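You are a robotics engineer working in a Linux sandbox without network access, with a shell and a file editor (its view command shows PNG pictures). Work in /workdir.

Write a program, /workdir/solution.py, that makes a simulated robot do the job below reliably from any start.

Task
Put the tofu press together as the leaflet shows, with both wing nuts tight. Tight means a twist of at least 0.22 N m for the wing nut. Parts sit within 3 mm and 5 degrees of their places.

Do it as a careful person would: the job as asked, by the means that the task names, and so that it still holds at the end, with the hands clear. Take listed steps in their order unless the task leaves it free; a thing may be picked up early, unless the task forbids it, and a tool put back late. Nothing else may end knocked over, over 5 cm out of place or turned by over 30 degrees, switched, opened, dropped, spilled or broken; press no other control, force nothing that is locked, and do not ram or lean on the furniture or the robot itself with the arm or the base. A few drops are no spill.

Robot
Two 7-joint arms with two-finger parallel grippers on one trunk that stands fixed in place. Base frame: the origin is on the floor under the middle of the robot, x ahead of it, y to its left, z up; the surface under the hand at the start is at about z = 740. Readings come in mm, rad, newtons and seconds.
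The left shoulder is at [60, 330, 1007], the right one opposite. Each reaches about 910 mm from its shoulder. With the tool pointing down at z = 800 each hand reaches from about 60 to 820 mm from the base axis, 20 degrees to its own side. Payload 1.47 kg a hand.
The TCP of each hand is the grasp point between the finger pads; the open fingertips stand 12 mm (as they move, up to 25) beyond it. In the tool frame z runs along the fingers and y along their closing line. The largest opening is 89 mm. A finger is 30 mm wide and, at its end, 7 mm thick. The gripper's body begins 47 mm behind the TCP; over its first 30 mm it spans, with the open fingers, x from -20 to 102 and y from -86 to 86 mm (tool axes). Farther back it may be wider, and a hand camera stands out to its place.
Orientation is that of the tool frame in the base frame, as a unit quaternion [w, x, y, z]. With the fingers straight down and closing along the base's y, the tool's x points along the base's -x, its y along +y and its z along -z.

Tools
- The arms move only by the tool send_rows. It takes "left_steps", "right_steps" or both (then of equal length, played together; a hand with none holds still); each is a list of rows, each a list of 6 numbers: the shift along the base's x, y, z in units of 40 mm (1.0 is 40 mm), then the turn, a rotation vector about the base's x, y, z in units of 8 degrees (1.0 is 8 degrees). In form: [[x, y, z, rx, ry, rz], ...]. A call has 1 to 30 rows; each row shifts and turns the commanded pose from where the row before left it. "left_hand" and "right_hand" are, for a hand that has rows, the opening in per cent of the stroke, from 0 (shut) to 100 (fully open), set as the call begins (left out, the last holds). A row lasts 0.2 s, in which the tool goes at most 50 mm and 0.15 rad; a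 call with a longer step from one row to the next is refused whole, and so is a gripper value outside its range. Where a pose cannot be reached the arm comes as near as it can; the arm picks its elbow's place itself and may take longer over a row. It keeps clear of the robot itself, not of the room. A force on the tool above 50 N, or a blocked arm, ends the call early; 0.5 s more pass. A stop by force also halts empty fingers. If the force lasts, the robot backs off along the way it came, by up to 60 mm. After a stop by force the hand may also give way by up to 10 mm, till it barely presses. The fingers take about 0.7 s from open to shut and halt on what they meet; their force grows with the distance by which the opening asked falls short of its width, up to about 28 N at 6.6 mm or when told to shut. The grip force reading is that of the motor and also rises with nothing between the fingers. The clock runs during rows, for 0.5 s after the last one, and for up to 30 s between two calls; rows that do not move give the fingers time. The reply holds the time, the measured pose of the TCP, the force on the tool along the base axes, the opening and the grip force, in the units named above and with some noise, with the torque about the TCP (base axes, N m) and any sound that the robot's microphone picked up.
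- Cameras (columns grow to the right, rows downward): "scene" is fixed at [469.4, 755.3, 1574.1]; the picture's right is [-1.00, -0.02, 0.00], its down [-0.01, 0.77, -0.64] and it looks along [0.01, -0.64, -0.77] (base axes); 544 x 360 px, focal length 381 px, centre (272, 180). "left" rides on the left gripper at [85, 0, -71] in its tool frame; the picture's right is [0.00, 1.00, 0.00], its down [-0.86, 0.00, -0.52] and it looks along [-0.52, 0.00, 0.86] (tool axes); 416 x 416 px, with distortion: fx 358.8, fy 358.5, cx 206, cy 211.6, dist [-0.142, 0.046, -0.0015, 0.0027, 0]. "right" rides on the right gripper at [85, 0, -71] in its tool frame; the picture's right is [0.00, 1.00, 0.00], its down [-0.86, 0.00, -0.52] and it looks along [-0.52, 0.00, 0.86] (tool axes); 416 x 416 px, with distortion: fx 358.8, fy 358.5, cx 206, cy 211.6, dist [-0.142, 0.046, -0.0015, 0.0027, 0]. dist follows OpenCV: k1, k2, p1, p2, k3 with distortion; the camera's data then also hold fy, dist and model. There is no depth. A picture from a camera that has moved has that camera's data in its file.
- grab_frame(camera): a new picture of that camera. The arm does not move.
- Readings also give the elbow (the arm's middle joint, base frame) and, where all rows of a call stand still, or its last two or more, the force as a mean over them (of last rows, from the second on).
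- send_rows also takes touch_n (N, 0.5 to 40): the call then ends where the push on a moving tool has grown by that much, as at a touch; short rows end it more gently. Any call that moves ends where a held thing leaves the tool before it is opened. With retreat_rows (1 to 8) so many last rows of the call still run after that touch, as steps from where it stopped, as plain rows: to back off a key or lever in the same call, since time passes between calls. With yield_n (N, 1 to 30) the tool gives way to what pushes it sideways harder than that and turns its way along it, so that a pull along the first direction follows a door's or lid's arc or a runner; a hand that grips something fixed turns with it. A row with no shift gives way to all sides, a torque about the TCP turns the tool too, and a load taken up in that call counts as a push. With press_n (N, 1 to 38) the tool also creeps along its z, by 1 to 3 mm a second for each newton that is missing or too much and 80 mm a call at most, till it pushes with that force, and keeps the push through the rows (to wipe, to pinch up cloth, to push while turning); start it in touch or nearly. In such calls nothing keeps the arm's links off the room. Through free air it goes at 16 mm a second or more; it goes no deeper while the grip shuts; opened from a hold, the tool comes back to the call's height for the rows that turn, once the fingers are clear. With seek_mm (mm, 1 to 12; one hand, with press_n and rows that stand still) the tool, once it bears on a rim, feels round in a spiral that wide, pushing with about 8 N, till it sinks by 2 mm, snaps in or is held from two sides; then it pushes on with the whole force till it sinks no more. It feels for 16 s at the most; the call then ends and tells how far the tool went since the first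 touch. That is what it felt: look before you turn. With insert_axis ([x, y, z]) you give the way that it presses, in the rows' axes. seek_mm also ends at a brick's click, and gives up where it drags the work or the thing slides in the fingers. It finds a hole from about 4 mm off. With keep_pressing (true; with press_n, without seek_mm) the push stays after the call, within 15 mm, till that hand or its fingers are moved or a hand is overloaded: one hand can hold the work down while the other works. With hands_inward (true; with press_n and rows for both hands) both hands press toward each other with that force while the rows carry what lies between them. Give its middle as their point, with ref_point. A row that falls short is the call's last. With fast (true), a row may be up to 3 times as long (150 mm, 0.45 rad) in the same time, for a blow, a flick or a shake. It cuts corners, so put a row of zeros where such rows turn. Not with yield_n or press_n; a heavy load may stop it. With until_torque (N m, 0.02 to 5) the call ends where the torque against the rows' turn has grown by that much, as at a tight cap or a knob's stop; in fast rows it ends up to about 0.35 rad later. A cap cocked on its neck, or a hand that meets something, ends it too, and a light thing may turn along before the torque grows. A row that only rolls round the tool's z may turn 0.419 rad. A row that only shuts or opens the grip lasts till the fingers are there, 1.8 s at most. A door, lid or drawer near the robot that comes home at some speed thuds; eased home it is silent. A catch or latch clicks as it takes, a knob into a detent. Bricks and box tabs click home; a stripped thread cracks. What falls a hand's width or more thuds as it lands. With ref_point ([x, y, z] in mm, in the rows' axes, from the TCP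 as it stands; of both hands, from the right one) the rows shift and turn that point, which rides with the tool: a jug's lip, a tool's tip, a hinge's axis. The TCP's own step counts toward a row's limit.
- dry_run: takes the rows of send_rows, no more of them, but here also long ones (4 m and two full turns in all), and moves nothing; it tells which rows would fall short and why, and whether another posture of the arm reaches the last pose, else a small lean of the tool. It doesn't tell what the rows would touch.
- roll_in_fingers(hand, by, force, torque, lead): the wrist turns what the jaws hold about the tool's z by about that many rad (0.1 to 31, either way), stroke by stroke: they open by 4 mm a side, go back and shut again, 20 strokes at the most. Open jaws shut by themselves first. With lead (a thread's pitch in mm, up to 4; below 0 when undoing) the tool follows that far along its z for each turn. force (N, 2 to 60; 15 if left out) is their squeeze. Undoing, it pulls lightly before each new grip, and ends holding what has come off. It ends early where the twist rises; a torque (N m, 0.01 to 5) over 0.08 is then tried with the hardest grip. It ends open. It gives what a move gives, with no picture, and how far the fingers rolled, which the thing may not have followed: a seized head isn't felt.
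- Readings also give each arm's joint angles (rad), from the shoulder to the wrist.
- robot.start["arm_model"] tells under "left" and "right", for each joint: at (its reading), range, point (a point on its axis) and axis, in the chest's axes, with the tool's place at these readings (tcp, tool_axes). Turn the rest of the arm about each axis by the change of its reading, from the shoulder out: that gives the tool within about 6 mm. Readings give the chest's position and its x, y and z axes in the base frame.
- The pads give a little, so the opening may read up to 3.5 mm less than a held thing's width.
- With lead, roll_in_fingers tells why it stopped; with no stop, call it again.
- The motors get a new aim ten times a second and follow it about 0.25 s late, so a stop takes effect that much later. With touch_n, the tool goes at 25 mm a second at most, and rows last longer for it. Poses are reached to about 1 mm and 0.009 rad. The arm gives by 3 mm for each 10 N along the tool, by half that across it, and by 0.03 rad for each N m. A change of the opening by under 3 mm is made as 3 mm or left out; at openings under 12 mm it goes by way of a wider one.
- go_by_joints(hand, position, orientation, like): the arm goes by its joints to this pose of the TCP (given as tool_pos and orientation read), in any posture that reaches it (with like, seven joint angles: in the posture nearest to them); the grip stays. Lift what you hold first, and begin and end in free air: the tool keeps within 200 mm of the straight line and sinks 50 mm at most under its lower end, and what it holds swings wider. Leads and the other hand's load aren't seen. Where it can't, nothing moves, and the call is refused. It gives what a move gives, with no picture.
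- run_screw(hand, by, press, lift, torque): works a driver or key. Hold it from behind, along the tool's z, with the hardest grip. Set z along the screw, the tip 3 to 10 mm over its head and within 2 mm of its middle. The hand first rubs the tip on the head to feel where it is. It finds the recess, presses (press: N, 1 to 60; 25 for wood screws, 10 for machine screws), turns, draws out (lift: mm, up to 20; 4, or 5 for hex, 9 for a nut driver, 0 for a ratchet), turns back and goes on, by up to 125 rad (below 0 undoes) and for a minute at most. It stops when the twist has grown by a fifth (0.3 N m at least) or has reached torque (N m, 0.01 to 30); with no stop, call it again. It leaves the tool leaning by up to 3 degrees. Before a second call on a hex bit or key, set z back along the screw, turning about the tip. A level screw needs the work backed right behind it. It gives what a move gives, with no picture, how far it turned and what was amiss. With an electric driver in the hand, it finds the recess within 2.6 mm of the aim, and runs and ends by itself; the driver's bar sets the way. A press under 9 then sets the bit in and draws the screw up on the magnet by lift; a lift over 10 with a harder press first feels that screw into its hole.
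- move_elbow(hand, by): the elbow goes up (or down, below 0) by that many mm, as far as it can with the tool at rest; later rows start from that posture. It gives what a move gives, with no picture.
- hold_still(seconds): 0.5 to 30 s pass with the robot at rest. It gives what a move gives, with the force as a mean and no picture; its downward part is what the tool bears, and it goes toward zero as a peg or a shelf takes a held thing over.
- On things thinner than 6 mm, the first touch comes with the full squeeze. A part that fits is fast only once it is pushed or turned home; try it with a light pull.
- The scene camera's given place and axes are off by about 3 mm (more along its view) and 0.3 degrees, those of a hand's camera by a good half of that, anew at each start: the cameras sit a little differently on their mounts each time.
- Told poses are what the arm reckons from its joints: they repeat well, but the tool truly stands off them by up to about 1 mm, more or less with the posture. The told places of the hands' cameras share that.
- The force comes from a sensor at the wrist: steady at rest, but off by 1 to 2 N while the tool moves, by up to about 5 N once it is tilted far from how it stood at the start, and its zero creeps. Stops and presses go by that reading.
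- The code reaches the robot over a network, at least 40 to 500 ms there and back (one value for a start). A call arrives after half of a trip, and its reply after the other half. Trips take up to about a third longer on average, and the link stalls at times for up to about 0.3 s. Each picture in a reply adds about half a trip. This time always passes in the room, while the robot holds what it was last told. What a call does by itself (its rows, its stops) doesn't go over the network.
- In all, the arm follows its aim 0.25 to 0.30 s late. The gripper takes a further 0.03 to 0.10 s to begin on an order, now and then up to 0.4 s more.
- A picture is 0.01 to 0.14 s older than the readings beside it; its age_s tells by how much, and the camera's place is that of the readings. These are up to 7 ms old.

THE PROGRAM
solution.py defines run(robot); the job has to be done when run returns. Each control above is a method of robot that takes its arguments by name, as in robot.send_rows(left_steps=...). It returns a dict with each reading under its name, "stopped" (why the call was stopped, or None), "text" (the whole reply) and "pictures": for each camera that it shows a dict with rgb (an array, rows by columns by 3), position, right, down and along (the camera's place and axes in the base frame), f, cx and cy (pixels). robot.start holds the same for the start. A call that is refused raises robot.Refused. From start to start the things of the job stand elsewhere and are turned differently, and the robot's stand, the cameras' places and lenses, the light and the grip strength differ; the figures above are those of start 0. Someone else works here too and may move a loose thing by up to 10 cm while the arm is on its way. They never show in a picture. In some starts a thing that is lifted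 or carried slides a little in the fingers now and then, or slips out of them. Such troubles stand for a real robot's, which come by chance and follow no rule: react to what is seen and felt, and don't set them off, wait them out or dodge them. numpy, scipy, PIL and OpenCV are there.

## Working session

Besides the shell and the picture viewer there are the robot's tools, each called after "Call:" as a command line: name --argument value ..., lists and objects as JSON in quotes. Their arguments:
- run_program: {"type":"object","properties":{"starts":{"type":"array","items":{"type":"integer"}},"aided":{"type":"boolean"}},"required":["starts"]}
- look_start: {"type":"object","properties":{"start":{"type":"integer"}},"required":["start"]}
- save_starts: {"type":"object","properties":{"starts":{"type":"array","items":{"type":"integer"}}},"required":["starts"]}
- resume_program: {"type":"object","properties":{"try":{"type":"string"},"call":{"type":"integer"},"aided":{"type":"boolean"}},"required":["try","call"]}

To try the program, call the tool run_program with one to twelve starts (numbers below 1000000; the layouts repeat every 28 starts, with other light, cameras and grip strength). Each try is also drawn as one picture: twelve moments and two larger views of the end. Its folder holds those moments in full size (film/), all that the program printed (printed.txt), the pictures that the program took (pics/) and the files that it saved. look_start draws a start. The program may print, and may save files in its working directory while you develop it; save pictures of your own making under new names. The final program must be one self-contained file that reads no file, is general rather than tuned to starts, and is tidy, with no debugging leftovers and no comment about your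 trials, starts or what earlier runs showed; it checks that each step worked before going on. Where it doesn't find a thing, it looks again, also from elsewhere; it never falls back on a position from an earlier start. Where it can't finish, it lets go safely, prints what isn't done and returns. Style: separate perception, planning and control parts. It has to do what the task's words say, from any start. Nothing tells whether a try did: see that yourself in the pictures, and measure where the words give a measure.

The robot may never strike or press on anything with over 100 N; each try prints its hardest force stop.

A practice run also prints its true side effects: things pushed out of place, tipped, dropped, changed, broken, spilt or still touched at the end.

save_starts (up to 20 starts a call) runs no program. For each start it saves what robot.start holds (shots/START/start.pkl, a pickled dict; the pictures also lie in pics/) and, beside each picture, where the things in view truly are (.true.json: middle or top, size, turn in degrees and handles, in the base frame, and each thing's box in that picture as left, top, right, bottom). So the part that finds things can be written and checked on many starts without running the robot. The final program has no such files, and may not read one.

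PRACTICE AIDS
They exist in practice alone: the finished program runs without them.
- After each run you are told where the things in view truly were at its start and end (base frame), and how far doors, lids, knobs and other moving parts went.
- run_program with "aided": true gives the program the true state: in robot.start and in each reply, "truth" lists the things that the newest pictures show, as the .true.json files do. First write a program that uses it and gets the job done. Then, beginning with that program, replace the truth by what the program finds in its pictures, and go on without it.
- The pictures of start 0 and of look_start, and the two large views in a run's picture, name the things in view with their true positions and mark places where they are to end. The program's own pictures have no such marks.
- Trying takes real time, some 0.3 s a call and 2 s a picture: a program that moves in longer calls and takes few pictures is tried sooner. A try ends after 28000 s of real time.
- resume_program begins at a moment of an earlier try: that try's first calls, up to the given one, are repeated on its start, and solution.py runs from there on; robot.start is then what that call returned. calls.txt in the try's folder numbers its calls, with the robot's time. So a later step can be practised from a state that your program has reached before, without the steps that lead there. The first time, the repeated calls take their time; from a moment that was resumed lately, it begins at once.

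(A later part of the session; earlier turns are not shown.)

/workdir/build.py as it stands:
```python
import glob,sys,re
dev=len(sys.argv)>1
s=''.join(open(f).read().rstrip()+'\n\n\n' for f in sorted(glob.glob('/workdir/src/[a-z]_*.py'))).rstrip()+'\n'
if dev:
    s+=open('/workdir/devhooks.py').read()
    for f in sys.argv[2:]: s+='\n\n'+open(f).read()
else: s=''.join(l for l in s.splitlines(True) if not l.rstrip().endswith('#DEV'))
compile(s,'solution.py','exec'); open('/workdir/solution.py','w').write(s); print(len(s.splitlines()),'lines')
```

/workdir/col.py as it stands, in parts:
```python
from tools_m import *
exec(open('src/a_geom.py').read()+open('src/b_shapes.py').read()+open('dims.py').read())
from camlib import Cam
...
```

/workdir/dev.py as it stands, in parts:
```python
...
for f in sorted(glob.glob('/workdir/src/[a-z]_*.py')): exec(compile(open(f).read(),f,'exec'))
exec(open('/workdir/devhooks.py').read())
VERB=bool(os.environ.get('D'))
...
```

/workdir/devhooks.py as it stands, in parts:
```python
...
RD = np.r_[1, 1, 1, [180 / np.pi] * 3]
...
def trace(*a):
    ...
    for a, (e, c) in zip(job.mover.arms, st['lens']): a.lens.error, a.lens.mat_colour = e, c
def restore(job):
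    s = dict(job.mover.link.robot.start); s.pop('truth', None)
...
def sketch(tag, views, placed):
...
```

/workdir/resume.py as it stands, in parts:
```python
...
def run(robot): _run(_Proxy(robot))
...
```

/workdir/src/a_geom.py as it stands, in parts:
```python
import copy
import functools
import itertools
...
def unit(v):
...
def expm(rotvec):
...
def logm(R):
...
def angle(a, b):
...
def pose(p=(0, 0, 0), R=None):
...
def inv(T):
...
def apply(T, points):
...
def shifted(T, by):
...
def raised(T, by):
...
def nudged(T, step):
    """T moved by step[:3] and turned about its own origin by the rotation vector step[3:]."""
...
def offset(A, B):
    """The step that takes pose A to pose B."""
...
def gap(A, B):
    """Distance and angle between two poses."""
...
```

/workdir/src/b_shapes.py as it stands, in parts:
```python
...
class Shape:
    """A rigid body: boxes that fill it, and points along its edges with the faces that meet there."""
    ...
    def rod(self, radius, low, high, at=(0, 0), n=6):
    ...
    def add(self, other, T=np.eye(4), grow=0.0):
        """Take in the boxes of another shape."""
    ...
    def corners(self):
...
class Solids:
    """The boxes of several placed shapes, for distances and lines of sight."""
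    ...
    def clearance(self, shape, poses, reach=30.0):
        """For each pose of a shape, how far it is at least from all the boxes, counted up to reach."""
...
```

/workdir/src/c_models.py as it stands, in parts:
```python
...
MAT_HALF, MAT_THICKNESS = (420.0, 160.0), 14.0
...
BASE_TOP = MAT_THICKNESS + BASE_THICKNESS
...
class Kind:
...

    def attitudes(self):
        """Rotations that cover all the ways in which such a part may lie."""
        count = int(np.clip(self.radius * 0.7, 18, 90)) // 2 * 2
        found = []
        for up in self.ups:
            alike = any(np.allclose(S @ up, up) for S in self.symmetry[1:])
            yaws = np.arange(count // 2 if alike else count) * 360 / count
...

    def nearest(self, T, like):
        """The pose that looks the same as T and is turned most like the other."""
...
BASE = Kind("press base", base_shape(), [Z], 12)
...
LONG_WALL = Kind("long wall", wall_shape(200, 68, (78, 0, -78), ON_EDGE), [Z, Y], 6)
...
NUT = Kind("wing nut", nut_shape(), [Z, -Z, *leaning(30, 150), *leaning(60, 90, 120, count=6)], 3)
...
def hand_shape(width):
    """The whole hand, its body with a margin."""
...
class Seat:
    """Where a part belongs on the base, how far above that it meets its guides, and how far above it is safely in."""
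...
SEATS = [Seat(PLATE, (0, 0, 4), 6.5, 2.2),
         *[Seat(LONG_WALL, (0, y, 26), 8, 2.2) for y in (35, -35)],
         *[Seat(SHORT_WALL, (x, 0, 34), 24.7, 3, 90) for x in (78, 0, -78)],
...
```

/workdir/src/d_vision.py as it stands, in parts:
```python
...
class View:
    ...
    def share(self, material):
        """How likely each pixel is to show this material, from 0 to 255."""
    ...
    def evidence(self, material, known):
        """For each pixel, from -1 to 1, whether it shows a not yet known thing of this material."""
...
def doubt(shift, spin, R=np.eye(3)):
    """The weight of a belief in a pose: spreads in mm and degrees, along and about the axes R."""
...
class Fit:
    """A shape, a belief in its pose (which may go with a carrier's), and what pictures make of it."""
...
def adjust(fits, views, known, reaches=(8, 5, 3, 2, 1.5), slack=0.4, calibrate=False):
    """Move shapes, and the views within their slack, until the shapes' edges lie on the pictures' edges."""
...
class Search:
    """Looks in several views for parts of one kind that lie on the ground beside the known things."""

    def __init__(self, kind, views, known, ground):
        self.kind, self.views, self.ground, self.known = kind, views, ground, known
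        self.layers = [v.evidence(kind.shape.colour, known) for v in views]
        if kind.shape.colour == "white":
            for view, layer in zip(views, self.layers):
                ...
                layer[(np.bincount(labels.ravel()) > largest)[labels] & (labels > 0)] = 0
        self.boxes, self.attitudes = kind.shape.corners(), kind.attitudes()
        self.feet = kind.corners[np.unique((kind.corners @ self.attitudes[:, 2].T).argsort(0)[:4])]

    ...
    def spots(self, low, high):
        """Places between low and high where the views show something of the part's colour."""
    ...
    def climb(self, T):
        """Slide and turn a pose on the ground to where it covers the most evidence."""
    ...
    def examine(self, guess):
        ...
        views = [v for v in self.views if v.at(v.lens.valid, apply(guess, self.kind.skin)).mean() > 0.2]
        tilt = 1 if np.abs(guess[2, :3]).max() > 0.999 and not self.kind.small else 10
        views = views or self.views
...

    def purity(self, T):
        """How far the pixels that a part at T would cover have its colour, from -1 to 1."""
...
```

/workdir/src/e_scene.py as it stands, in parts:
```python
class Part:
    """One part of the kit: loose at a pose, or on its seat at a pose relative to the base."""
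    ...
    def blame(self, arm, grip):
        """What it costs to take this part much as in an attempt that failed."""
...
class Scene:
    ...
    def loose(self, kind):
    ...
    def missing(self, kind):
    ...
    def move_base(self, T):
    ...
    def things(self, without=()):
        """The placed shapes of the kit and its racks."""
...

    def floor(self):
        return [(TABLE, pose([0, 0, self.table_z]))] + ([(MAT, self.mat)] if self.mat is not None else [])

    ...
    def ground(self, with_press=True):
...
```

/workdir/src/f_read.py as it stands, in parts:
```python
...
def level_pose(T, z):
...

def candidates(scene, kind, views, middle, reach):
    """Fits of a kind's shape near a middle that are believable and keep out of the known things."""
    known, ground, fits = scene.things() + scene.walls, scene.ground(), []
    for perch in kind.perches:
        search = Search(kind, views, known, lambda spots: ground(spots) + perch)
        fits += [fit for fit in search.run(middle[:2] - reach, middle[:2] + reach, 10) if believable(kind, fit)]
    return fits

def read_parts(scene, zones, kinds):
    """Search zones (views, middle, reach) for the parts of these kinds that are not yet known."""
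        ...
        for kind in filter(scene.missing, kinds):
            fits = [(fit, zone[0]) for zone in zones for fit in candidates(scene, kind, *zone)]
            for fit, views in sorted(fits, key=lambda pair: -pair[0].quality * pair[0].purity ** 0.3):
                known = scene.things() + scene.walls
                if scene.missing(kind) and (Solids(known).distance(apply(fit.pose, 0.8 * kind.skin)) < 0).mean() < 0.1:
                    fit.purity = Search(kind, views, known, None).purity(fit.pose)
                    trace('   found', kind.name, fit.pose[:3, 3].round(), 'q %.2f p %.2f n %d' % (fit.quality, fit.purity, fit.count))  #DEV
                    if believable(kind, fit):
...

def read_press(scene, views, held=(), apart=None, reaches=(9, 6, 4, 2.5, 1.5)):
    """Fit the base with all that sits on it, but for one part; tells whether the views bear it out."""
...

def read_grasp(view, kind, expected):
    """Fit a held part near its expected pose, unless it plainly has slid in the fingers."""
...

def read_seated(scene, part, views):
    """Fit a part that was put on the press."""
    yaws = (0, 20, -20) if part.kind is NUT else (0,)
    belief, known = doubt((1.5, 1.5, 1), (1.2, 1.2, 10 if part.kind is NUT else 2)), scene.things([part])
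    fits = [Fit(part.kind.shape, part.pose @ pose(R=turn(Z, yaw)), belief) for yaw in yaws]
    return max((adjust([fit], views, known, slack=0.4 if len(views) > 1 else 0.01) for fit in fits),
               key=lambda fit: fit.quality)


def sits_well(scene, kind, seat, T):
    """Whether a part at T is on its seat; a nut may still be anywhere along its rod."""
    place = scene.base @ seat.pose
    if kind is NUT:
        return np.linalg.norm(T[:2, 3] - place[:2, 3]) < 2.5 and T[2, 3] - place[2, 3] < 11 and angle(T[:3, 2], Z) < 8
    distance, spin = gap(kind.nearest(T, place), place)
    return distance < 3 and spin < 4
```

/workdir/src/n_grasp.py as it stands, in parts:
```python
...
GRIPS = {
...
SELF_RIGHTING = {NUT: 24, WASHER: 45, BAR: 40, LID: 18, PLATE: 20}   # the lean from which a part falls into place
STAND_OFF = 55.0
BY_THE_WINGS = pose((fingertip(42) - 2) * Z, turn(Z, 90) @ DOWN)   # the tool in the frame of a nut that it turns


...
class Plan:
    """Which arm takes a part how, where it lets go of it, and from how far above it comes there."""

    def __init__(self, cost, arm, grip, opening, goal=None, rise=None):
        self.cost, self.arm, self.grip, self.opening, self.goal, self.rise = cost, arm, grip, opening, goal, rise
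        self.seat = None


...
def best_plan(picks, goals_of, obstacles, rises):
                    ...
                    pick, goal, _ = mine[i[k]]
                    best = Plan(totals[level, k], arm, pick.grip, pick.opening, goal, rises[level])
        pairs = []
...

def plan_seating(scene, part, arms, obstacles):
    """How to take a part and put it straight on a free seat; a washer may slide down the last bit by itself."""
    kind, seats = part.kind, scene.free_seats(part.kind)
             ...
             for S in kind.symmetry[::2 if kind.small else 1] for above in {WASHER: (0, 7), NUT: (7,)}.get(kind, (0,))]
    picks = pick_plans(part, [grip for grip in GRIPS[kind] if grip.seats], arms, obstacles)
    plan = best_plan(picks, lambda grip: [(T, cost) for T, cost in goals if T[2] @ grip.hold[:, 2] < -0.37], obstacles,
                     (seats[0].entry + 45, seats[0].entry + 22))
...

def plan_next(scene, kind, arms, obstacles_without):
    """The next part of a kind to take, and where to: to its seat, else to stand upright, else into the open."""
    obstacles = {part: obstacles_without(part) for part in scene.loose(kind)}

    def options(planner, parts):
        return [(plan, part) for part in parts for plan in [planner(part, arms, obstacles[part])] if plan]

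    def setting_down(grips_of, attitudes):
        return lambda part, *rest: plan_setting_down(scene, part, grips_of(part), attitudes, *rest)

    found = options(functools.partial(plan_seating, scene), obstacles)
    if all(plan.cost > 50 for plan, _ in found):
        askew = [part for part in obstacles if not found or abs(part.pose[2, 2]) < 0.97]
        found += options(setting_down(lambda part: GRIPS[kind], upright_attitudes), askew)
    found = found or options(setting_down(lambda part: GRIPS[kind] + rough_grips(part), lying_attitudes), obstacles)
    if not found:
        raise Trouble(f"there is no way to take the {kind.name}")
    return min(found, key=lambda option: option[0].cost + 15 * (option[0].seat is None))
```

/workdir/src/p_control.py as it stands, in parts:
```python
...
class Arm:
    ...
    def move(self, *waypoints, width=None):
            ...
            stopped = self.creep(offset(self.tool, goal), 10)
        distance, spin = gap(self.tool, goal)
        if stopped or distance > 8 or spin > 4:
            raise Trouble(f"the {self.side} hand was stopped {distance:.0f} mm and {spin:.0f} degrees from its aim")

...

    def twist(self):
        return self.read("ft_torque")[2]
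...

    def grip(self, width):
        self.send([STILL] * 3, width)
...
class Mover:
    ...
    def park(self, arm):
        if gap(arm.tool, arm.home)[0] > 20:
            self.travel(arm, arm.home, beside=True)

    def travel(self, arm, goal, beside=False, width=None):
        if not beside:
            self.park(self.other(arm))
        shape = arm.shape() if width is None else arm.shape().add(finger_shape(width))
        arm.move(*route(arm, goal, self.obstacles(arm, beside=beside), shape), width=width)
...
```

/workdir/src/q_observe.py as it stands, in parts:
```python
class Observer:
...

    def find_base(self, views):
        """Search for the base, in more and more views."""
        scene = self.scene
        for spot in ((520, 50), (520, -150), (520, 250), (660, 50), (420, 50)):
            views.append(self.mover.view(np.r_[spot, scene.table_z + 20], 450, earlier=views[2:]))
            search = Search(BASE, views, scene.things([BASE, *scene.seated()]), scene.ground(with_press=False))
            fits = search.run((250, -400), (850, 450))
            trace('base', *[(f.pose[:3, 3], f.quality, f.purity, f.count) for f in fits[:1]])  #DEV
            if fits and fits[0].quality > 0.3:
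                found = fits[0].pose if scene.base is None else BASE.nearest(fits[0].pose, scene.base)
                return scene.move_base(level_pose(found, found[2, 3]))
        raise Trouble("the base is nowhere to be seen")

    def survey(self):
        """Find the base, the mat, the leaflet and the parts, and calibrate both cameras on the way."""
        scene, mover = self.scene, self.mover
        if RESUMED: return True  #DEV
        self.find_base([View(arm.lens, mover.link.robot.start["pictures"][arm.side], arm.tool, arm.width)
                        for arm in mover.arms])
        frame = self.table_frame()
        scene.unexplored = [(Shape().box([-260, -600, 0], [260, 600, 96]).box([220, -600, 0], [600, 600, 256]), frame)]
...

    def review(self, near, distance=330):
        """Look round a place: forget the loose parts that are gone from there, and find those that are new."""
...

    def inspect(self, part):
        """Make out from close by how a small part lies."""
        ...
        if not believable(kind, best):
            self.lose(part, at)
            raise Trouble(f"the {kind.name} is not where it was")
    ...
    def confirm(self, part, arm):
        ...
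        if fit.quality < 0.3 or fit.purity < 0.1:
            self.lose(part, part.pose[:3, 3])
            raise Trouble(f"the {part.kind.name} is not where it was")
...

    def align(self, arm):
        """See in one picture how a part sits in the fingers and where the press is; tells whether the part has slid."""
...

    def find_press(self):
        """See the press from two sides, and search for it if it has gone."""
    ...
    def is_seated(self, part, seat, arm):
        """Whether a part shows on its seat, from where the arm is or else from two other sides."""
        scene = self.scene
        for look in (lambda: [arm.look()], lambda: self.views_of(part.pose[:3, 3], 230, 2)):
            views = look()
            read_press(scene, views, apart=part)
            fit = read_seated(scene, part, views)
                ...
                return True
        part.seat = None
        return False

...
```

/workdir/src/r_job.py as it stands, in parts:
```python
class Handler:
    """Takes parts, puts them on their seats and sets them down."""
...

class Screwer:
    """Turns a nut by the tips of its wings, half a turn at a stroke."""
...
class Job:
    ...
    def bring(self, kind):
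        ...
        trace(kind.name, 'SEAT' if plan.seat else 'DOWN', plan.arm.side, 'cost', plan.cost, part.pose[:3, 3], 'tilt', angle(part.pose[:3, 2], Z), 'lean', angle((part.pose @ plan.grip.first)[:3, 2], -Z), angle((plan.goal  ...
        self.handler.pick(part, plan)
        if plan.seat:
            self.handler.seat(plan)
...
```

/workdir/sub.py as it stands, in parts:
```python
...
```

```bash
cd /workdir && python - <<'E'
from sub import *
sub('src/p_control.py','''    def twist(self):''','''    def natural(self):
        """The posture with the elbow up for the tool's pose, and whether the arm has strayed far from it."""
        q = self.kinematics.solve([self.tool])[0][0]
        elbows = self.kinematics.forward(np.array([q, self.joints]))[1][:, 3]
        return q, abs(self.joints[2]) > 1.4 or np.linalg.norm(elbows[0] - elbows[1]) > 120

    def straighten(self):
        """Bring the arm back to its natural posture, the tool staying where it is."""
        self.link.call("move_elbow", hand=self.side, by=200)
        if abs(self.joints[2]) > 0.5:
            self.link.call("go_by_joints", hand=self.side, position=self.read("tool_pos"),
                           orientation=self.read("orientation"), like=self.natural()[0].tolist())

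    def twist(self):''')
E
cat > tmp/x_post.py <<'E'
def _exp(job):
    m=job.mover
    for arm in m.arms:
        print(arm.side,arm.joints,arm.read('elbow'),arm.natural())
    for arm in m.arms:
        m.travel(arm,arm.home,beside=True); print('home',arm.side,arm.joints,arm.read('elbow'),arm.natural())
        r=m.link.call('move_elbow',hand=arm.side,by=200); print(r['text'][:300]); print('elb',arm.joints,arm.read('elbow'),arm.tool[:3,3])
        try:
            r=m.link.call("go_by_joints", hand=arm.side, position=arm.read("tool_pos"),orientation=arm.read("orientation"), like=arm.natural()[0].tolist()); print(r['text'][:300])
        except Trouble as t: print(t)
        print('gbj',arm.joints,arm.read('elbow'),arm.tool[:3,3], m.link.readings['time'])
Job.do=_exp
E
python resume.py 012_start1 597 tmp/x_post.py; sed -n '590,600p' runs/012_start1/calls.txt | cut -c1-120; head -3 runs/012_start1/calls.txt | cut -c1-200
```

```text
2242 lines
resume 012_start1 call 477
590 1283.7 s send_rows
591 1283.9 s grab_frame
592 1287.2 s send_rows
593 1291.9 s send_rows
594 1293.2 s send_rows
595 1297.1 s send_rows
596 1297.3 s grab_frame
597 1302.9 s send_rows
598 1305.0 s send_rows
599 1305.2 s grab_frame
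600 1308.9 s send_rows
1 6.4 s send_rows
2 9.6 s send_rows
3 9.8 s grab_frame
```

Call:
resume_program --try "012_start1" --call 597

```text
start 1: the program ran to its end; ended at 1318 s after 8 calls; force stops 0; side effects: none; picture: runs/013_start1/film.png
truly, at the start (base frame, mm): drain plate middle [405.0, 445.0, 765.0], turned -90.0 degrees; long wall middle [495.0, 445.0, 788.0], turned -90.0 degrees; long wall middle [575.0, 445.0, 788.0], turned -90.0 degrees; short wall middle [425.0, -95.0, 780.0], turned -90.0 degrees; short wall middle [500.0, -95.0, 780.0], turned -90.0 degrees; short wall middle [575.0, -95.0, 780.0], turned -90.0 degrees; pressing lid middle [333.0, -249.0, 791.0], turned -150.0 degrees; pressing lid middle [578.0, -242.0, 791.0], turned 50.0 degrees; press bar middle [575.0, 150.0, 763.0], turned -90.0 degrees; nylon washer middle [313.0, 419.0, 758.0], turned -109.0 degrees; nylon washer middle [344.0, 331.0, 758.0], turned 9.0 degrees; wing nut middle [439.0, -184.0, 762.0], turned 166.0 degrees; wing nut middle [355.0, -150.0, 765.0], turned -90.0 degrees; press base middle [450.0, 150.0, 823.0], turned -90.0 degrees; tofu press board middle [450.0, 150.0, 753.0], turned -90.0 degrees
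truly, at the end (base frame, mm): drain plate middle [450.0, 150.0, 780.0], turned -90.0 degrees; long wall middle [415.0, 150.0, 802.0], turned -90.0 degrees; long wall middle [485.0, 149.0, 806.0], turned -90.0 degrees; short wall middle [450.0, 150.0, 811.0], turned 0.0 degrees; short wall middle [585.0, 180.0, 777.0], turned -90.0 degrees; short wall middle [450.0, 72.0, 814.0], turned 0.0 degrees; pressing lid middle [333.0, -249.0, 791.0], turned -150.0 degrees; pressing lid middle [578.0, -242.0, 791.0], turned 50.0 degrees; press bar middle [575.0, 150.0, 763.0], turned -90.0 degrees; nylon washer middle [313.0, 419.0, 758.0], turned -109.0 degrees; nylon washer middle [344.0, 331.0, 758.0], turned 9.0 degrees; wing nut middle [442.0, -185.0, 762.0], turned 166.0 degrees; wing nut middle [355.0, -150.0, 765.0], turned -90.0 degrees; press base middle [450.0, 150.0, 823.0], turned -90.0 degrees; tofu press board middle [450.0, 150.0, 753.0], turned -90.0 degrees
left [ 2.17 -1.15 -1.34  1.92 -1.24  1.78 -0.75] [251.3, 517.1, 1139.0] (array([ 0.25,  0.09, -0.01,  2.02, -0.24,  1.06, -1.38]), np.True_)
right [-1.26 -0.32  0.77  2.13  0.23  1.25 -0.07] [78.0, -265.1, 1296.9] (array([-0.4 , -0.22,  0.  ,  2.14,  0.  ,  1.22,  0.13]), np.False_)
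home left [ 1.3  -1.09 -1.09  2.04 -0.92  1.73  0.9 ] [38.9, 583.0, 1163.1] (array([-0.4 , -0.22,  0.  ,  2.13,  0.  ,  1.23,  0.12]), np.True_)
time: 1309.1
left_tool_pos: [440.4, 488.8, 1014.5]
left_orientation: [0.0, 0.966, 0.258, -0.002]
left_ft_force: [0.3, 0.2, -0.3]
left_ft_torque: [-0.03, 0.01, 0.01]
left_gripper_width: 88.8
left_finger_force: 0.1
left_joint angles: [0.391, -0.29, -0.703, 2.126, -0.195, 1.25, 0.293]
left_elbow: [30.9
elb [ 0.39 -0.29 -0.7   2.13 -0.2   1.25  0.29] [30.9, 378.9, 1299.0] [ 440.4  488.8 1014.5]
time: 1310.9
left_tool_pos: [440.3, 488.5, 1014.5]
left_orientation: [-0.001, 0.967, 0.256, -0.001]
left_ft_force: [0.0, 0.2, -0.3]
left_ft_torque: [-0.02, -0.03, 0.01]
left_gripper_width: 88.8
left_finger_force: 0.0
left_joint angles: [-0.393, -0.216, 0.0, 2.133, -0.002, 1.229, 0.126]
left_elbow: [
gbj [-0.39 -0.22  0.    2.13 -0.    1.23  0.13] [49.1, 326.0, 1303.9] [ 440.3  488.5 1014.5] 1310.9
home right [-1.26 -0.31  0.77  2.13  0.23  1.25 -0.07] [77.9, -267.0, 1296.9] (array([-0.4 , -0.22,  0.  ,  2.13,  0.  ,  1.23,  0.13]), np.False_)
time: 1313.3
left_tool_pos: [440.4, 488.7, 1014.6]
left_orientation: [-0.001, 0.966, 0.257, -0.001]
left_ft_force: [-0.1, 0.4, -0.6]
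left_ft_torque: [-0.06, -0.04, 0.0]
left_gripper_width: 88.8
left_finger_force: 0.1
left_joint angles: [-0.391, -0.216, -0.002, 2.133, -0.003, 1.229, 0.127]
left_elbow
elb [-0.95 -0.25  0.5   2.13  0.13  1.23  0.02] [64.1, -293.0, 1302.1] [ 440.8 -489.8 1015.1]
time: 1314.8
left_tool_pos: [440.4, 488.6, 1014.5]
left_orientation: [-0.001, 0.966, 0.257, -0.001]
left_ft_force: [0.0, 0.3, -0.5]
left_ft_torque: [-0.04, -0.03, 0.01]
left_gripper_width: 88.8
left_finger_force: 0.1
left_joint angles: [-0.391, -0.216, -0.002, 2.133, -0.003, 1.227, 0.127]
left_elbow
gbj [-0.4  -0.22  0.    2.13 -0.    1.23  0.13] [48.9, -325.0, 1304.0] [ 440.9 -490.  1015.5] 1314.8
Not done: a short wall is not in place; a pressing lid is not in place; a pressing lid is not in place; a press bar is not in place; a nylon washer is not in place; a nylon washer is not in place; a wing nut is not in place; a wing nut is not in place; the wing nuts are not tight.
```

```bash
cd /workdir && python - <<'E'
from sub import *
cut('src/r_job.py','class Handler:','class Screwer:','''class Insertion:
    """Brings the part that an arm holds from above its seat into it, by sight and by feel."""

    def __init__(self, plan, mover, observer):
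        self.arm, self.seat, self.rise = plan.arm, plan.seat, plan.rise
        self.mover, self.observer, self.scene = mover, observer, mover.scene
        self.on_base = inv(self.scene.base) @ plan.goal

    @property
    def place(self):
        return self.scene.base @ self.on_base

    def tool_at(self, height, aside=(0, 0)):
        return shifted(self.place, [*aside, height]) @ inv(self.arm.in_hand)

    def left(self, point=(0, 0, 0)):
        """How far a point of the part still is above where it belongs."""
        self.arm.check_hold()
        return (apply(self.arm.tool @ self.arm.in_hand, point) - apply(self.place, point))[2]

    def line_up(self):
        self.mover.travel(self.arm, self.tool_at(self.rise))
        if self.observer.align(self.arm):
            self.arm.settle(self.tool_at(self.rise), 2)
        for _ in range(3):
            if self.arm.settle(self.tool_at(self.seat.entry + 8), 1.5) and not self.observer.align(self.arm):
                break

    def lower(self, spiral):
        """Go straight down, at a few spots close together and then feeling round; tells whether the part went in."""
        arm, seat = self.arm, self.seat
        ends = apply(arm.in_hand, 0.8 * np.outer((1, -1), X) * seat.kind.corners[:, 0].max())
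        for aside in ((0, 0), (0, 0), (0.8, 0), (-0.8, 0), (0, 0.8), (0, -0.8)):
            arm.settle(self.tool_at(seat.entry + 2, aside), 0.35, ends, 5)
            arm.feel(-(self.left() + 3) * Z, 4, 2)
            trace('   left', self.left(), offset(arm.tool @ arm.in_hand, self.place) * RD)  #DEV
            if self.left() < max(seat.entry - 3, seat.inside):
                break
        if self.left() > seat.inside:
            arm.send([STILL] * 3, press_n=9, seek_mm=spiral, insert_axis=[0, 0, -1])
            trace('   sought', self.left(), offset(arm.tool @ arm.in_hand, self.place) * RD, arm.read('ft_force'))  #DEV
            arm.feel(1.5 * Z, 30)
            return self.left() < seat.inside + 1
        return True

    def lead_in(self):
        """Dip one corner of a long wall into its groove, slide it to the groove's end, and let the rest follow."""
        arm, place = self.arm, self.place
        end = -np.sign(arm.tool[:3, 0] @ place[:3, 0])
        side = np.sign((self.scene.base[:3, 3] - place[:3, 3]) @ place[:3, 1])
        corner, along, inward = np.array([100 * end, 5 * side, -34]), end * place[:3, 0], side * place[:3, 1]

        def tool_at(back, out, height, pitch, roll):
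            R = turn(np.cross(Z, along), pitch) @ turn(np.cross(Z, inward), roll) @ place[:3, :3]
            spot = apply(place, corner) - back * along - out * inward + height * Z
            return pose(spot, R) @ pose(-corner) @ inv(arm.in_hand)

        def follow(*stances, force=12):
            tools = [tool_at(*stance) for stance in stances]
            for a, b in zip(tools, tools[1:]):
                arm.creep(offset(a, b), force, 0.7)
                show('follow')  #DEV

        def show(tag): trace('     ', tag, apply(inv(place) @ arm.tool @ arm.in_hand, corner) * [end, side, 1] - [100, 5, -34], logm((inv(place) @ arm.tool @ arm.in_hand)[:3, :3]) * [-side * 57.3, end * 57.3, 57.3], np.array(arm.read('ft_force')) @ np.array([along, inward, Z]).T, np.array(arm.read('ft_torque')) * 10)  #DEV
        arm.settle(tool_at(4, 2.5, 20, 4, 5), 0.8, apply(arm.in_hand, [corner]))
        show('above')  #DEV
        arm.feel(-17 * Z, 2.5, 1.2)
        show('touch')  #DEV
        follow((4, 2.5, 7, 4, 5), (4, -1.5, 4, 4, 5), (4, 0, 3, 4, 0))
        if self.left(corner) > 5.5:
            return False
        arm.feel(7 * along, 2.5, 0.5)
        show('end')  #DEV
        follow((0, 0, 3, 4, 0), (-0.6, 0, 1, 1, 0))
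        follow((0, 0, 1, 1, 0), (0, 0, -2, 0, 0), force=6)
        trace('   left', self.left(), offset(arm.tool @ arm.in_hand, self.place) * RD)  #DEV
        return self.left() < self.seat.inside

    def start_thread(self):
        """Turn a nut that bears on its rod; tells whether the thread then holds it against a light pull."""
        arm = self.arm
        arm.roll(-np.degrees(arm.joints[6] + 2.0), 10, press_n=4, until_torque=0.25)
        trace('   turned', self.left(), arm.read('ft_force'), arm.twist())  #DEV
        arm.send([np.r_[1.2 * Z, 0, 0, 0], STILL])
        holds = arm.feel(5 * Z, 3.5, 0.7)
        trace('   pulled', holds, self.left(), arm.read('ft_force'))  #DEV
        return holds and arm.holds()

    def attempt(self, spiral):
        """Tells whether the part has gone in."""
        self.line_up()
        if self.seat.kind is LONG_WALL:
            return self.lead_in()
        return self.lower(spiral) and (self.seat.kind is not NUT or self.start_thread())


class Handler:
    """Takes parts, passes them from hand to hand, puts them on their seats and sets them down."""

    def __init__(self, mover, observer):
        self.mover, self.observer, self.scene = mover, observer, mover.scene

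    def grasp(self, part, plan):
        """Go the last bit to a part and close the fingers on it."""
        arm, grip, name = plan.arm, plan.grip, part.kind.name
        tool = part.pose @ grip.first
        touched = not arm.settle(backed(tool, 38)) or arm.creep(offset(backed(tool, 38), tool), 5, 4)
        trace('   at part', offset(arm.tool, tool) * RD, touched)  #DEV
        if touched and gap(arm.tool, tool)[0] > 3:
            raise Trouble(f"the fingers met something short of the {name}")
        if touched:
            arm.feel(-1.0 * tool[:3, 2], 30)
        miss = apply(inv(arm.tool), tool[:3, 3]) * [1, 0, 1]
        arm.grip(0)
        trace('   gripped', arm.width, grip.width, arm.read('ft_force'))  #DEV
        if not (-4 < arm.width - grip.width < 3 if grip.firm else arm.width > 1.5):
            raise Trouble(f"the fingers closed to {arm.width:.0f} mm on the {name}")
        arm.held, arm.in_hand, arm.held_width, part.held = part, shifted(inv(grip.hold), miss), arm.width, True

    def pick(self, part, plan):
        arm = plan.arm
        part.failed.append((arm, plan.grip.hold))
        self.mover.travel(arm, backed(part.pose @ plan.grip.first, STAND_OFF), width=plan.opening)
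        self.observer.confirm(part, arm)
        part.inspected = False
        self.grasp(part, plan)
        stuck = arm.feel(20 * Z, 20, 4)
        arm.check_hold()
        if stuck:
            self.let_go(arm)
            raise Trouble(f"the {part.kind.name} does not come up")
        inject(self, arm)  #DEV

    def pass_over(self, part, plan):
        """Hold a part out with one hand and take it with the other."""
        giver, taker = plan.giver.arm, plan.arm
        self.mover.travel(giver, plan.giver.goal @ inv(giver.in_hand))
        view = self.observer.check_grasp(giver)
        giver.settle(plan.giver.goal @ inv(giver.in_hand), 2)
        part.failed.append((taker, plan.grip.hold))
        self.mover.travel(taker, backed(plan.giver.goal @ plan.grip.hold, STAND_OFF), True, plan.opening)
        self.observer.confirm_held(giver, taker)
        self.grasp(part, plan)
        self.let_go(giver)
        part.held = True
        taker.check_hold()

    def let_go(self, arm, spare=10):
        """Open the fingers a little and draw them off the part."""
        part, arm.held = arm.held, None
        part.pose, part.held = arm.tool @ arm.in_hand, False
        arm.grip(arm.held_width + spare)
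        arm.feel(-45 * arm.tool[:3, 2], 12, 5)

    def seat(self, plan):
        arm, part, insertion = plan.arm, plan.arm.held, Insertion(plan, self.mover, self.observer)
        for spiral in (1.5, 2.5, 3.5, 4):
            if insertion.attempt(spiral):
                break
            self.withdraw(arm)
        else:
            raise Trouble(f"the {part.kind.name} does not go in")
        self.let_go(arm)
        if part.kind is not NUT:
            part.pose = insertion.place
        if not self.observer.is_seated(part, plan.seat, arm):
            self.observer.relocate(part)
            raise Trouble(f"the {part.kind.name} is not on its seat")

    def set_down(self, plan):
        arm, part = plan.arm, plan.arm.held
        self.mover.travel(arm, raised(plan.goal, plan.rise) @ inv(arm.in_hand))
        if arm.feel(-(plan.rise + 8) * Z, 4):
            arm.feel(0.7 * Z, 30)
        self.let_go(arm, 10 if plan.grip.firm else max(10, 52 - arm.held_width))
        self.observer.relocate(part)

    def withdraw(self, arm):
        """Draw the hand out into the open: upward with a part, else back along the fingers."""
        for _ in range(5):
            if self.mover.obstacles(arm, beside=True).clearance(arm.shape(), [arm.tool])[0] > 12:
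                return
            arm.feel(18 * (Z if arm.held else -arm.tool[:3, 2]), 20, 5)

    def recover(self):
        """Free the hands after a step that went wrong, and find what they have lost."""
        lost = []
        for arm in self.mover.arms:
            arm.send([STILL] * 3)
            if arm.held and not arm.holds():
                lost.append((arm.held, arm.tool[:3, 3]))
                arm.held = None
            if not arm.held:
                if arm.read("finger_force") > 5 and arm.width > 1.5:
                    arm.grip(arm.width + 10)
                self.withdraw(arm)
        for arm in self.mover.arms:
            if arm.held:
                self.withdraw(arm)
                self.set_down(plan_putting_back(self.scene, arm, self.mover.obstacles(arm)))
        for part, spot in lost:
            if part.held:
                self.observer.relocate(part, spot)
        if self.observer.press_in_doubt:
            self.observer.find_press()


''')
sub('src/r_job.py','''        self.handler.pick(part, plan)
''','''        self.handler.pick(part, plan.giver or plan)
        if plan.giver:
            trace('   PASS at', plan.giver.goal[:3, 3], 'giver cost', plan.giver.cost, 'leans', angle((plan.giver.goal @ plan.giver.grip.hold)[:3, 2], -Z), angle((plan.giver.goal @ plan.grip.hold)[:3, 2], -Z))  #DEV
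            self.handler.pass_over(part, plan)
''')
sub('src/c_models.py','Seat(LONG_WALL, (0, y, 26), 8, 2.2)','Seat(LONG_WALL, (0, y, 26), 16, 2.2)')
sub('src/p_control.py','''    def grip(self, width):''','''    def check_hold(self):
        if self.held and not self.holds():
            raise Trouble(f"the {self.held.kind.name} has slipped out")

    def grip(self, width):''',
'''        distance, spin = gap(self.tool, goal)
        if stopped or''','''        distance, spin = gap(self.tool, goal)
        self.check_hold()
        if stopped or''',
'''            self.travel(arm, arm.home, beside=True)

    def travel(self, arm, goal, beside=False, width=None):
        if not beside:
            self.park(self.other(arm))
        shape''','''            self.go(arm, arm.home, True)
        if abs(arm.joints[2]) > 0.9 or arm.natural()[1]:
            arm.straighten()

    def travel(self, arm, goal, beside=False, width=None):
        if not beside:
            self.park(self.other(arm))
        if not arm.held and gap(arm.tool, goal)[0] > 60 and arm.natural()[1]:
            self.park(arm)
        self.go(arm, goal, beside, width)

    def go(self, arm, goal, beside, width=None):
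        shape''',
'''        """Bring the arm back to its natural posture, the tool staying where it is."""
        self.link.call("move_elbow", hand=self.side, by=200)
        if abs(self.joints[2]) > 0.5:
            self.link.call("go_by_joints", hand=self.side, position=self.read("tool_pos"),
                           orientation=self.read("orientation"), like=self.natural()[0].tolist())
''','''        """Bring the arm back to its natural posture if it can, the tool staying where it is."""
        with contextlib.suppress(Trouble):
            self.link.call("move_elbow", hand=self.side, by=200)
        with contextlib.suppress(Trouble):
            self.link.call("go_by_joints", hand=self.side, position=self.read("tool_pos"),
                           orientation=self.read("orientation"), like=self.natural()[0].tolist())
''')
sub('src/a_geom.py','import copy\n','import contextlib\nimport copy\n')
sub('devhooks.py','def restore(job):','def inject(handler, arm): pass\ndef restore(job):')
E
```

```text
(no output)
```

```bash
cd /workdir && python - <<'E'
from sub import *
sub('src/c_models.py','''    def attitudes(self):
        """Rotations that cover all the ways in which such a part may lie."""
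        count = int(np.clip(self.radius * 0.7, 18, 90)) // 2 * 2
        found = []
        for up in self.ups:
''','''    def attitudes(self, askew=False):
        """Rotations that cover the ways in which such a part may lie: by itself or, askew, on other things."""
        count, found = int(np.clip(self.radius * 0.7, 18, 90)) // 2 * 2, []
        rolled = [turn(axis, a) @ Z for axis in (X, Y)[:1 + (self.radius < 60)] for a in range(0, 181, 18)]
        for up in rolled if askew and not self.small else self.ups:
''')
sub('src/d_vision.py','''    def __init__(self, kind, views, known, ground):
        self.kind, self.views, self.ground, self.known = kind, views, ground, known
        self.layers = [v.evidence(kind.shape.colour, known) for v in views]
''','''    def __init__(self, kind, views, known, ground, askew=False, covered_by=()):
        self.kind, self.views, self.ground, self.known, self.askew = kind, views, ground, known, askew
        self.layers = [v.evidence(kind.shape.colour, known) * (1 - sum(v.share(c) / 255 for c in covered_by))
                       for v in views]
''','kind.attitudes()','kind.attitudes(askew)',
'''> 0.999 and not self.kind.small else 10''','''> 0.999 and not (self.kind.small or self.askew) else 10''')
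sub('src/f_read.py','''def candidates(scene, kind, views, middle, reach):''','''def candidates(scene, kind, askew, views, middle, reach):''',
'''    for perch in kind.perches:
        search = Search(kind, views, known, lambda spots: ground(spots) + perch)
''','''    for perch in (0, 9, 18) if askew else kind.perches:
        search = Search(kind, views, known, lambda spots: ground(spots) + perch, askew)
''','def read_parts(scene, zones, kinds):','def read_parts(scene, zones, kinds, askew=False):','candidates(scene, kind, *zone)','candidates(scene, kind, askew, *zone)',
'''                known = scene.things() + scene.walls
                if scene.missing(kind) and (Solids(known).distance(apply(fit.pose, 0.8 * kind.skin)) < 0).mean() < 0.1:
                    fit.purity = Search(kind, views, known, None).purity(fit.pose)
''','''                if scene.missing(kind) and scene.has_room(kind, fit.pose):
                    fit.purity = Search(kind, views, scene.things() + scene.walls, None).purity(fit.pose)
''')
sub('src/e_scene.py','''    def floor(self):''','''    def has_room(self, kind, T):
        """Whether a part at T would keep out of the known things."""
        return (Solids(self.things() + self.walls).distance(apply(T, 0.8 * kind.skin)) < 0).mean() < 0.1

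    def floor(self):''')
cut('src/f_read.py','def read_press(','def read_grasp(','''def fit_press(scene, views, start, held, apart):
    """How well the base with all that sits on it, but for one part, fits near a start; and where."""
    base = Fit(BASE.shape, level_pose(start, scene.table_z + BASE_TOP), doubt((3, 3, 0.7), (0.15, 0.15, 1)))
    seated = [part for part in scene.seated() if part is not apart]
    fits = [base] + [Fit(part.kind.shape, base.guess @ part.on_base, doubt(0.5, 0.4), carrier=base) for part in seated]
    adjust(fits, views, scene.things([BASE, *seated]) + list(held), (9, 6, 4, 2.5, 1.5), 0.4 if len(views) > 1 else 0.01)
    return sum(fit.quality * fit.count for fit in fits) / (10 + sum(fit.count for fit in fits)), base.pose


def read_press(scene, views, held=(), apart=None, starts=None):
    """Find the press near where it was, or near one of some starts; tells whether the views bear it out."""
    quality, found = fit_press(scene, views, scene.base, held, apart)
    if quality < 0.55:
        starts = starts or [nudged(found, np.r_[x, y, 0, 0, 0, np.radians(yaw)])
                            for x, y, yaw in itertools.product((0, 6, -6), (0, 6, -6), (0, 2.5, -2.5))]
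        better = max((fit_press(scene, views, start, held, apart) for start in starts), key=lambda fit: fit[0])
        quality, found = better if better[0] > quality + 0.06 else (quality, found)
    trace('   press q', quality, offset(scene.base, found) * RD)  #DEV
    if quality > 0.4:
        scene.move_base(found)
    return quality > 0.4


''')
cut('src/f_read.py','def read_seated(',None,'''def read_seated(scene, part, views):
    """Fit a part that was put on the press: a nut may be turned otherwise, another part may be hung up."""
    kind, known = part.kind, scene.things([part])
    if kind is NUT:
        starts = [part.pose @ pose(R=turn(Z, yaw)) for yaw in (0, 20, -20)]
    else:
        starts = [raised(part.pose, up) @ pose(R=expm(tip / kind.radius * Y))
                  for up, tip in ((0, 0), (4, 0), (4, 4), (4, -4))]
    belief, slack = doubt((1.5, 1.5, 1), (1.2, 1.2, 10 if kind is NUT else 2)), 0.4 if len(views) > 1 else 0.01
    fits = [adjust([Fit(kind.shape, start, belief)], views, known, slack=slack) for start in starts]
    return max(fits, key=lambda fit: fit.quality + 0.04 * (fit is fits[0]))


def sits_well(scene, kind, seat, T):
    """Whether a part at T is on its seat; a nut may still be anywhere along its rod."""
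    place = scene.base @ seat.pose
    if kind is NUT:
        return np.linalg.norm(T[:2, 3] - place[:2, 3]) < 2.5 and T[2, 3] - place[2, 3] < 11 and angle(T[:3, 2], Z) < 8
    T = kind.nearest(T, place)
    distance, spin = gap(T, place)
    return distance < 2.7 and spin < 4.5 and np.abs(apply(T - place, kind.corners)[:, 2]).max() < 3
''')
cut('src/q_observe.py','    def find_base(','    def survey(','''    def find_base(self, views):
        """Search for the base, bare or with parts on it, in more and more views."""
        scene, area = self.scene, ((250, -400), (850, 450))
        for spot in ((520, 50), (520, -150), (520, 250), (660, 50), (420, 50)):
            views.append(self.mover.view(np.r_[spot, scene.table_z + 20], 450, earlier=views[2:]))
            search = Search(BASE, views, scene.things([BASE, *scene.seated()]), scene.ground(with_press=False),
                            covered_by={part.kind.shape.colour for part in scene.seated()} - {"dark"})
            if scene.seated():
                guesses = search.guesses(search.spots(*area), 8)
                if read_press(scene, views, starts=[BASE.nearest(search.climb(T), scene.base) for T in guesses]):
                    return
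                continue
            fits = search.run(*area)
            trace('base', *[(f.pose[:3, 3], f.quality, f.purity, f.count) for f in fits[:1]])  #DEV
            if fits and fits[0].quality > 0.3:
                found = fits[0].pose if scene.base is None else BASE.nearest(fits[0].pose, scene.base)
                return scene.move_base(level_pose(found, found[2, 3]))
        raise Trouble("the base is nowhere to be seen")

''')
cut('src/q_observe.py','    def review(','    def inspect(','''    def review(self, near, distance=330, wanted=None, guess=None):
        """Look round a place: forget the loose parts that are gone, find new ones, and try harder for a wanted kind."""
        scene = self.scene
        near = np.r_[near[:2], scene.table_z + MAT_THICKNESS]
        views = self.views_of(near, distance, 3)
        for part in [p for p in scene.parts if not (p.seat or p.held) and len(showing(views, p)) > 1]:
            fit = refit(scene, part, showing(views, part))
            trace('   review', part.kind.name, part.pose[:3, 3].round(), 'q %.2f p %.2f n %d' % (fit.quality, fit.purity, fit.count))  #DEV
            if believable(part.kind, fit) and fit.count > 120:
                part.pose = fit.pose
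            elif fit.count > 80 and fit.quality < 0.4 and not believable(part.kind, fit):
                scene.parts.remove(part)
        before, zones = scene.missing(wanted), [(views, near, 0.6 * distance)]
        if guess:
            fit = refit(scene, guess, views)
            trace('   guess', guess.kind.name, fit.pose[:3, 3].round(), 'q %.2f p %.2f n %d' % (fit.quality, fit.purity, fit.count))  #DEV
            if believable(wanted, fit) and fit.quality > 0.65 and scene.has_room(wanted, fit.pose):
                scene.parts.append(Part(wanted, fit.pose))
        read_parts(scene, zones, self.SEARCH_ORDER)
        if scene.missing(wanted) == before:
            read_parts(scene, zones, [wanted], askew=True)
        sketch('review', views, [(p.kind.shape, p.pose) for p in scene.parts if not p.held])  #DEV
        return scene.missing(wanted) < before

    def hunt(self, kind):
        """Look all over the table until a loose part of this kind turns up."""
        frame = self.table_frame()
        for distance in (380, 290):
            for spot in itertools.product((-110, 110), (0, -200, 200, -400, 400)):
                if self.review(apply(frame, [*spot, 0]), distance, kind):
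                    return
        raise Trouble(f"no {kind.name} is to be seen")

    def relocate(self, part, *spots):
        """Find a part anew that was let go or lost: round where it last was, else round these spots."""
        known = list(self.scene.parts)
        self.scene.parts.remove(part)
        for spot in (part.pose[:3, 3], *spots):
            if self.review(spot, wanted=part.kind, guess=part):
                break
        for found in self.scene.loose(part.kind):
            if found not in known and gap(found.pose, part.pose)[0] < 10:
                found.failed = part.failed

''')
sub('src/q_observe.py','self.lose(part, at)','self.relocate(part)','self.lose(part, part.pose[:3, 3])','self.relocate(part)')
cut('src/q_observe.py','    def align(','    def find_press(','''    def check_grasp(self, arm):
        """See how a part sits in the fingers; gives the view, and whether the part has slid."""
        view, before = arm.look(), arm.in_hand
        arm.in_hand = inv(arm.tool) @ read_grasp(view, arm.held.kind, arm.tool @ before).pose
        distance, spin = gap(before, arm.in_hand)
        return view, distance > 2 or spin > 2.5

    def confirm_held(self, giver, taker):
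        """See a part that one hand holds out from where the other sets out to take it."""
        part, views = giver.held, [taker.look(), giver.look()]
        fit = Fit(part.kind.shape, giver.tool @ giver.in_hand, doubt(2.5, 1.5))
        adjust([fit], views, [view.fingers for view in views], (10, 6, 4, 2.5, 1.5), np.array([0.01, 1.0]))
        trace('   held out', offset(fit.guess, fit.pose) * RD, 'q %.2f n %d' % (fit.quality, fit.count))  #DEV
        sketch('pass', views, [(part.kind.shape, fit.pose)])  #DEV
        if fit.quality < 0.3:
            raise Trouble(f"the {part.kind.name} is not held as it should be")
        part.pose = fit.pose

    def align(self, arm):
        """See in one picture how a part sits in the fingers and where the press is; tells whether the part has slid."""
        view, slid = self.check_grasp(arm)
        held = [(arm.held.kind.shape, arm.tool @ arm.in_hand)]
        self.press_in_doubt = not read_press(self.scene, [view], held)
        sketch('align', [view], held + [(BASE.shape, self.scene.base)] + [(p.kind.shape, p.pose) for p in self.scene.seated()])  #DEV
        if self.press_in_doubt:
            raise Trouble("the press is not where it was")
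        return slid

''')
sub('src/q_observe.py','''        """Whether a part shows on its seat, from where the arm is or else from two other sides."""
        scene = self.scene
        for look in (lambda: [arm.look()], lambda: self.views_of(part.pose[:3, 3], 230, 2)):
            views = look()
            read_press''','''        """Whether a part shows on its seat, from where the arm is and from other sides as need be."""
        scene, views = self.scene, [arm.look()]
        for count in range(1 if part.kind.small else 2, 4):
            while len(views) < count:
                views.append(self.mover.view(part.pose[:3, 3], 240, [arm], views))
            read_press''','''        part.seat = None
        return False''','''        part.seat, part.pose = None, fit.pose
        return False''')

# ---- planner
sub('src/n_grasp.py','''    """Which arm takes a part how, where it lets go of it, and from how far above it comes there."""

    def __init__(self, cost, arm, grip, opening, goal=None, rise=None):
        self.cost, self.arm, self.grip, self.opening, self.goal, self.rise = cost, arm, grip, opening, goal, rise
        self.seat = None
''','''    """Which arm takes a part how (from the other's hand, if there is a giver), and where it brings it from how far above."""

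    def __init__(self, cost, arm, grip, opening, giver=None):
        self.cost, self.arm, self.grip, self.opening, self.giver = cost, arm, grip, opening, giver
        self.goal = self.rise = self.seat = None

    def leading_to(self, goal, cost, rise=None):
        plan = copy.copy(self)
        plan.goal, plan.cost, plan.rise = goal, cost, rise
        return plan
''','''best = Plan(totals[level, k], arm, pick.grip, pick.opening, goal, rises[level])''','''best = pick.leading_to(goal, totals[level, k], rises[level])''',
'''def plan_seating(scene, part, arms, obstacles):
    """How to take a part and put it straight on a free seat; a washer may slide down the last bit by itself."""''',
'''def meeting_attitude(giver, second, yaw=0, tilt=0):
    """A part's pose, round the origin, at which two hands that hold it both come from above and from their own sides."""
    a, b = giver.grip.hold[:3, 2], second.hold[:3, 2]
    across, down, inward = unit(a - b), unit(a + b), -np.sign(giver.arm.home[1, 3]) * Y
    R = np.array([np.cross(inward, -Z), inward, -Z]).T @ np.array([np.cross(across, down), across, down])
    return pose(R=turn(Z, yaw) @ turn(X, tilt) @ R) @ pose(-(giver.grip.hold + second.hold)[:3, 3] / 2)


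def meeting_strain(giver, taker, seconds, poses, obstacles):
    """How awkward it is for both arms to hold a part at these poses, the taker by these holds."""
    return sum(np.maximum(*(strain(arm.kinematics, backed(tools, back), obstacles) for back in (0, STAND_OFF)))
               for arm, tools in ((giver.arm, poses @ giver.grip.hold), (taker, poses @ seconds)))


def passing_plans(part, arms, obstacles):
    """The ways in which a hand can get a part, by a grip that seats it, from the other hand; the best first."""
    square = [grip for grip in GRIPS[part.kind] if not grip.skew]
    seconds = [grip for grip in square if grip.seats and abs(grip.hold[2, 2]) > 0.7 and np.isfinite(
        min(lean_cost(pose(R=S) @ grip.hold) for S in part.kind.symmetry))]
    seconds = sorted(seconds, key=lambda grip: grip.cost - 5 * abs(grip.hold[2, 2]))[:120]
    holds, widths = np.array([grip.hold for grip in seconds]), np.array([grip.width + 14 for grip in seconds])
    picks, plans = pick_plans(part, square, arms, obstacles), []
    for giving, taker in (arms, arms[::-1]):
        pairs = []
        for giver in [pick for pick in picks if pick.arm is giving][:40]:
            hand = Solids([(hand_shape(giver.grip.width + 10), backed(giver.grip.hold, back)) for back in (0, 45)])
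            apart = np.degrees(np.arccos(np.clip(holds[:, :3, 2] @ giver.grip.hold[:3, 2], -1, 1)))
            room = np.where((apart > 50) & (apart < 135), 0.05 * np.abs(apart - 90), np.inf)
            for i in np.flatnonzero(np.isfinite(room)):
                clear = hand.clearance(hand_shape(widths[i]), [holds[i], backed(holds[i], 40)], 25.0).min()
                if clear > 6:
                    pairs.append((giver.cost + seconds[i].cost + room[i] + 0.6 * (25 - clear), giver, i))
        for i in {pair[2] for pair in pairs}:
            options = sorted((pair for pair in pairs if pair[2] == i), key=lambda pair: pair[0])[:4]
            for cost, giver, _ in options:
                poses = np.array([shifted(meeting_attitude(giver, seconds[i], yaw), MEETING) for yaw in (0, 30, -30)])
                cost += meeting_strain(giver, taker, holds[i], poses, Solids([])).min()
                if np.isfinite(cost):
                    plans.append(Plan(cost + part.blame(taker, seconds[i]), taker, seconds[i], widths[i], giver))
    return sorted(plans, key=lambda plan: plan.cost)


def plan_meeting(scene, part, plan, obstacles):
    """Complete a plan with the place where the hands meet: low, and rather not over the press."""
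    giver, second = plan.giver, plan.grip.hold
    poses = np.array([shifted(meeting_attitude(giver, plan.grip, yaw, tilt), MEETING + shift)
                      for yaw in (0, 30, -30) for tilt in (0, 20, -20)
                      for shift in itertools.product((-80, 0, 80), (-180, -90, 0, 90, 180), (-70, -20, 40))])
    costs = meeting_strain(giver, plan.arm, second, poses, obstacles) + 0.04 * (poses[:, 2, 3] - scene.table_z)
    costs += 0.05 * np.maximum(0, 230 - np.linalg.norm(poses[:, :2, 3] - scene.base[:2, 3], axis=1))
    both = Shape().add(part.kind.shape).add(hand_shape(giver.opening), giver.grip.hold)
    for back in (0, STAND_OFF):
        both.add(hand_shape(plan.opening), backed(second, back))
    for i in cheapest(costs, len(costs)):
        if obstacles.clearance(both, [poses[i]])[0] > 25:
            plan.giver = giver.leading_to(poses[i], costs[i])
            return plan
    return None


def plan_seating(scene, part, picks, obstacles):
    """The best of some picks that puts a part on a free seat; a washer may slide down the last bit by itself."""''',
'''    picks = pick_plans(part, [grip for grip in GRIPS[kind] if grip.seats], arms, obstacles)
    plan = best_plan''','''    plan = best_plan''',
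'''STAND_OFF = 55.0
''','''STAND_OFF = 55.0
MEETING = np.array([450.0, 0.0, 920.0])   # about where both hands reach well
''')
cut('src/n_grasp.py','def plan_next(',None,'''def plan_next(scene, kind, arms, obstacles_without):
    """The next part of a kind to take, and where to: to its seat, else to stand upright, else into the open."""
    obstacles = {part: obstacles_without(part) for part in scene.loose(kind)}

    def straight(part):
        picks = pick_plans(part, [grip for grip in GRIPS[kind] if grip.seats], arms, obstacles[part])
        return plan_seating(scene, part, picks, obstacles[part])

    def righted(part):
        return plan_setting_down(scene, part, GRIPS[kind], upright_attitudes, arms, obstacles[part])

    def passed(part):
        picks = passing_plans(part, arms, obstacles[part])
        plan = (plan_seating(scene, part, picks, obstacles[part])
                or best_plan(picks, resting_goals(scene, part, upright_attitudes, arms), obstacles[part], (40,)))
        return plan and plan_meeting(scene, part, plan, obstacles[part][None])

    def moved(part):
        return plan_setting_down(scene, part, GRIPS[kind] + rough_grips(part), lying_attitudes, arms, obstacles[part])

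    def options(planner, parts):
        return [(plan, part) for part in parts for plan in [planner(part)] if plan]

    found = options(straight, obstacles)
    if all(plan.cost > 50 for plan, _ in found):
        found += options(righted, [part for part in obstacles if not found or abs(part.pose[2, 2]) < 0.97])
    if all(plan.cost > 60 for plan, _ in found) and not kind.small:
        found += options(passed, [part for part in obstacles if part.pose[2, 2] < 0.9])
    found = found or options(moved, obstacles)
    if not found:
        raise Trouble(f"there is no way to take the {kind.name}")
    return min(found, key=lambda option: option[0].cost + 15 * (option[0].seat is None))
''')
E
python resume.py 012_start3 52
```

```text
2452 lines
resume 012_start3 call 51
```

```bash
cd /workdir && sed -i 's/        view = self.observer.check_grasp(giver)/        self.observer.check_grasp(giver)/' src/r_job.py && python resume.py 012_start3 52
```

```text
2452 lines
resume 012_start3 call 51
```

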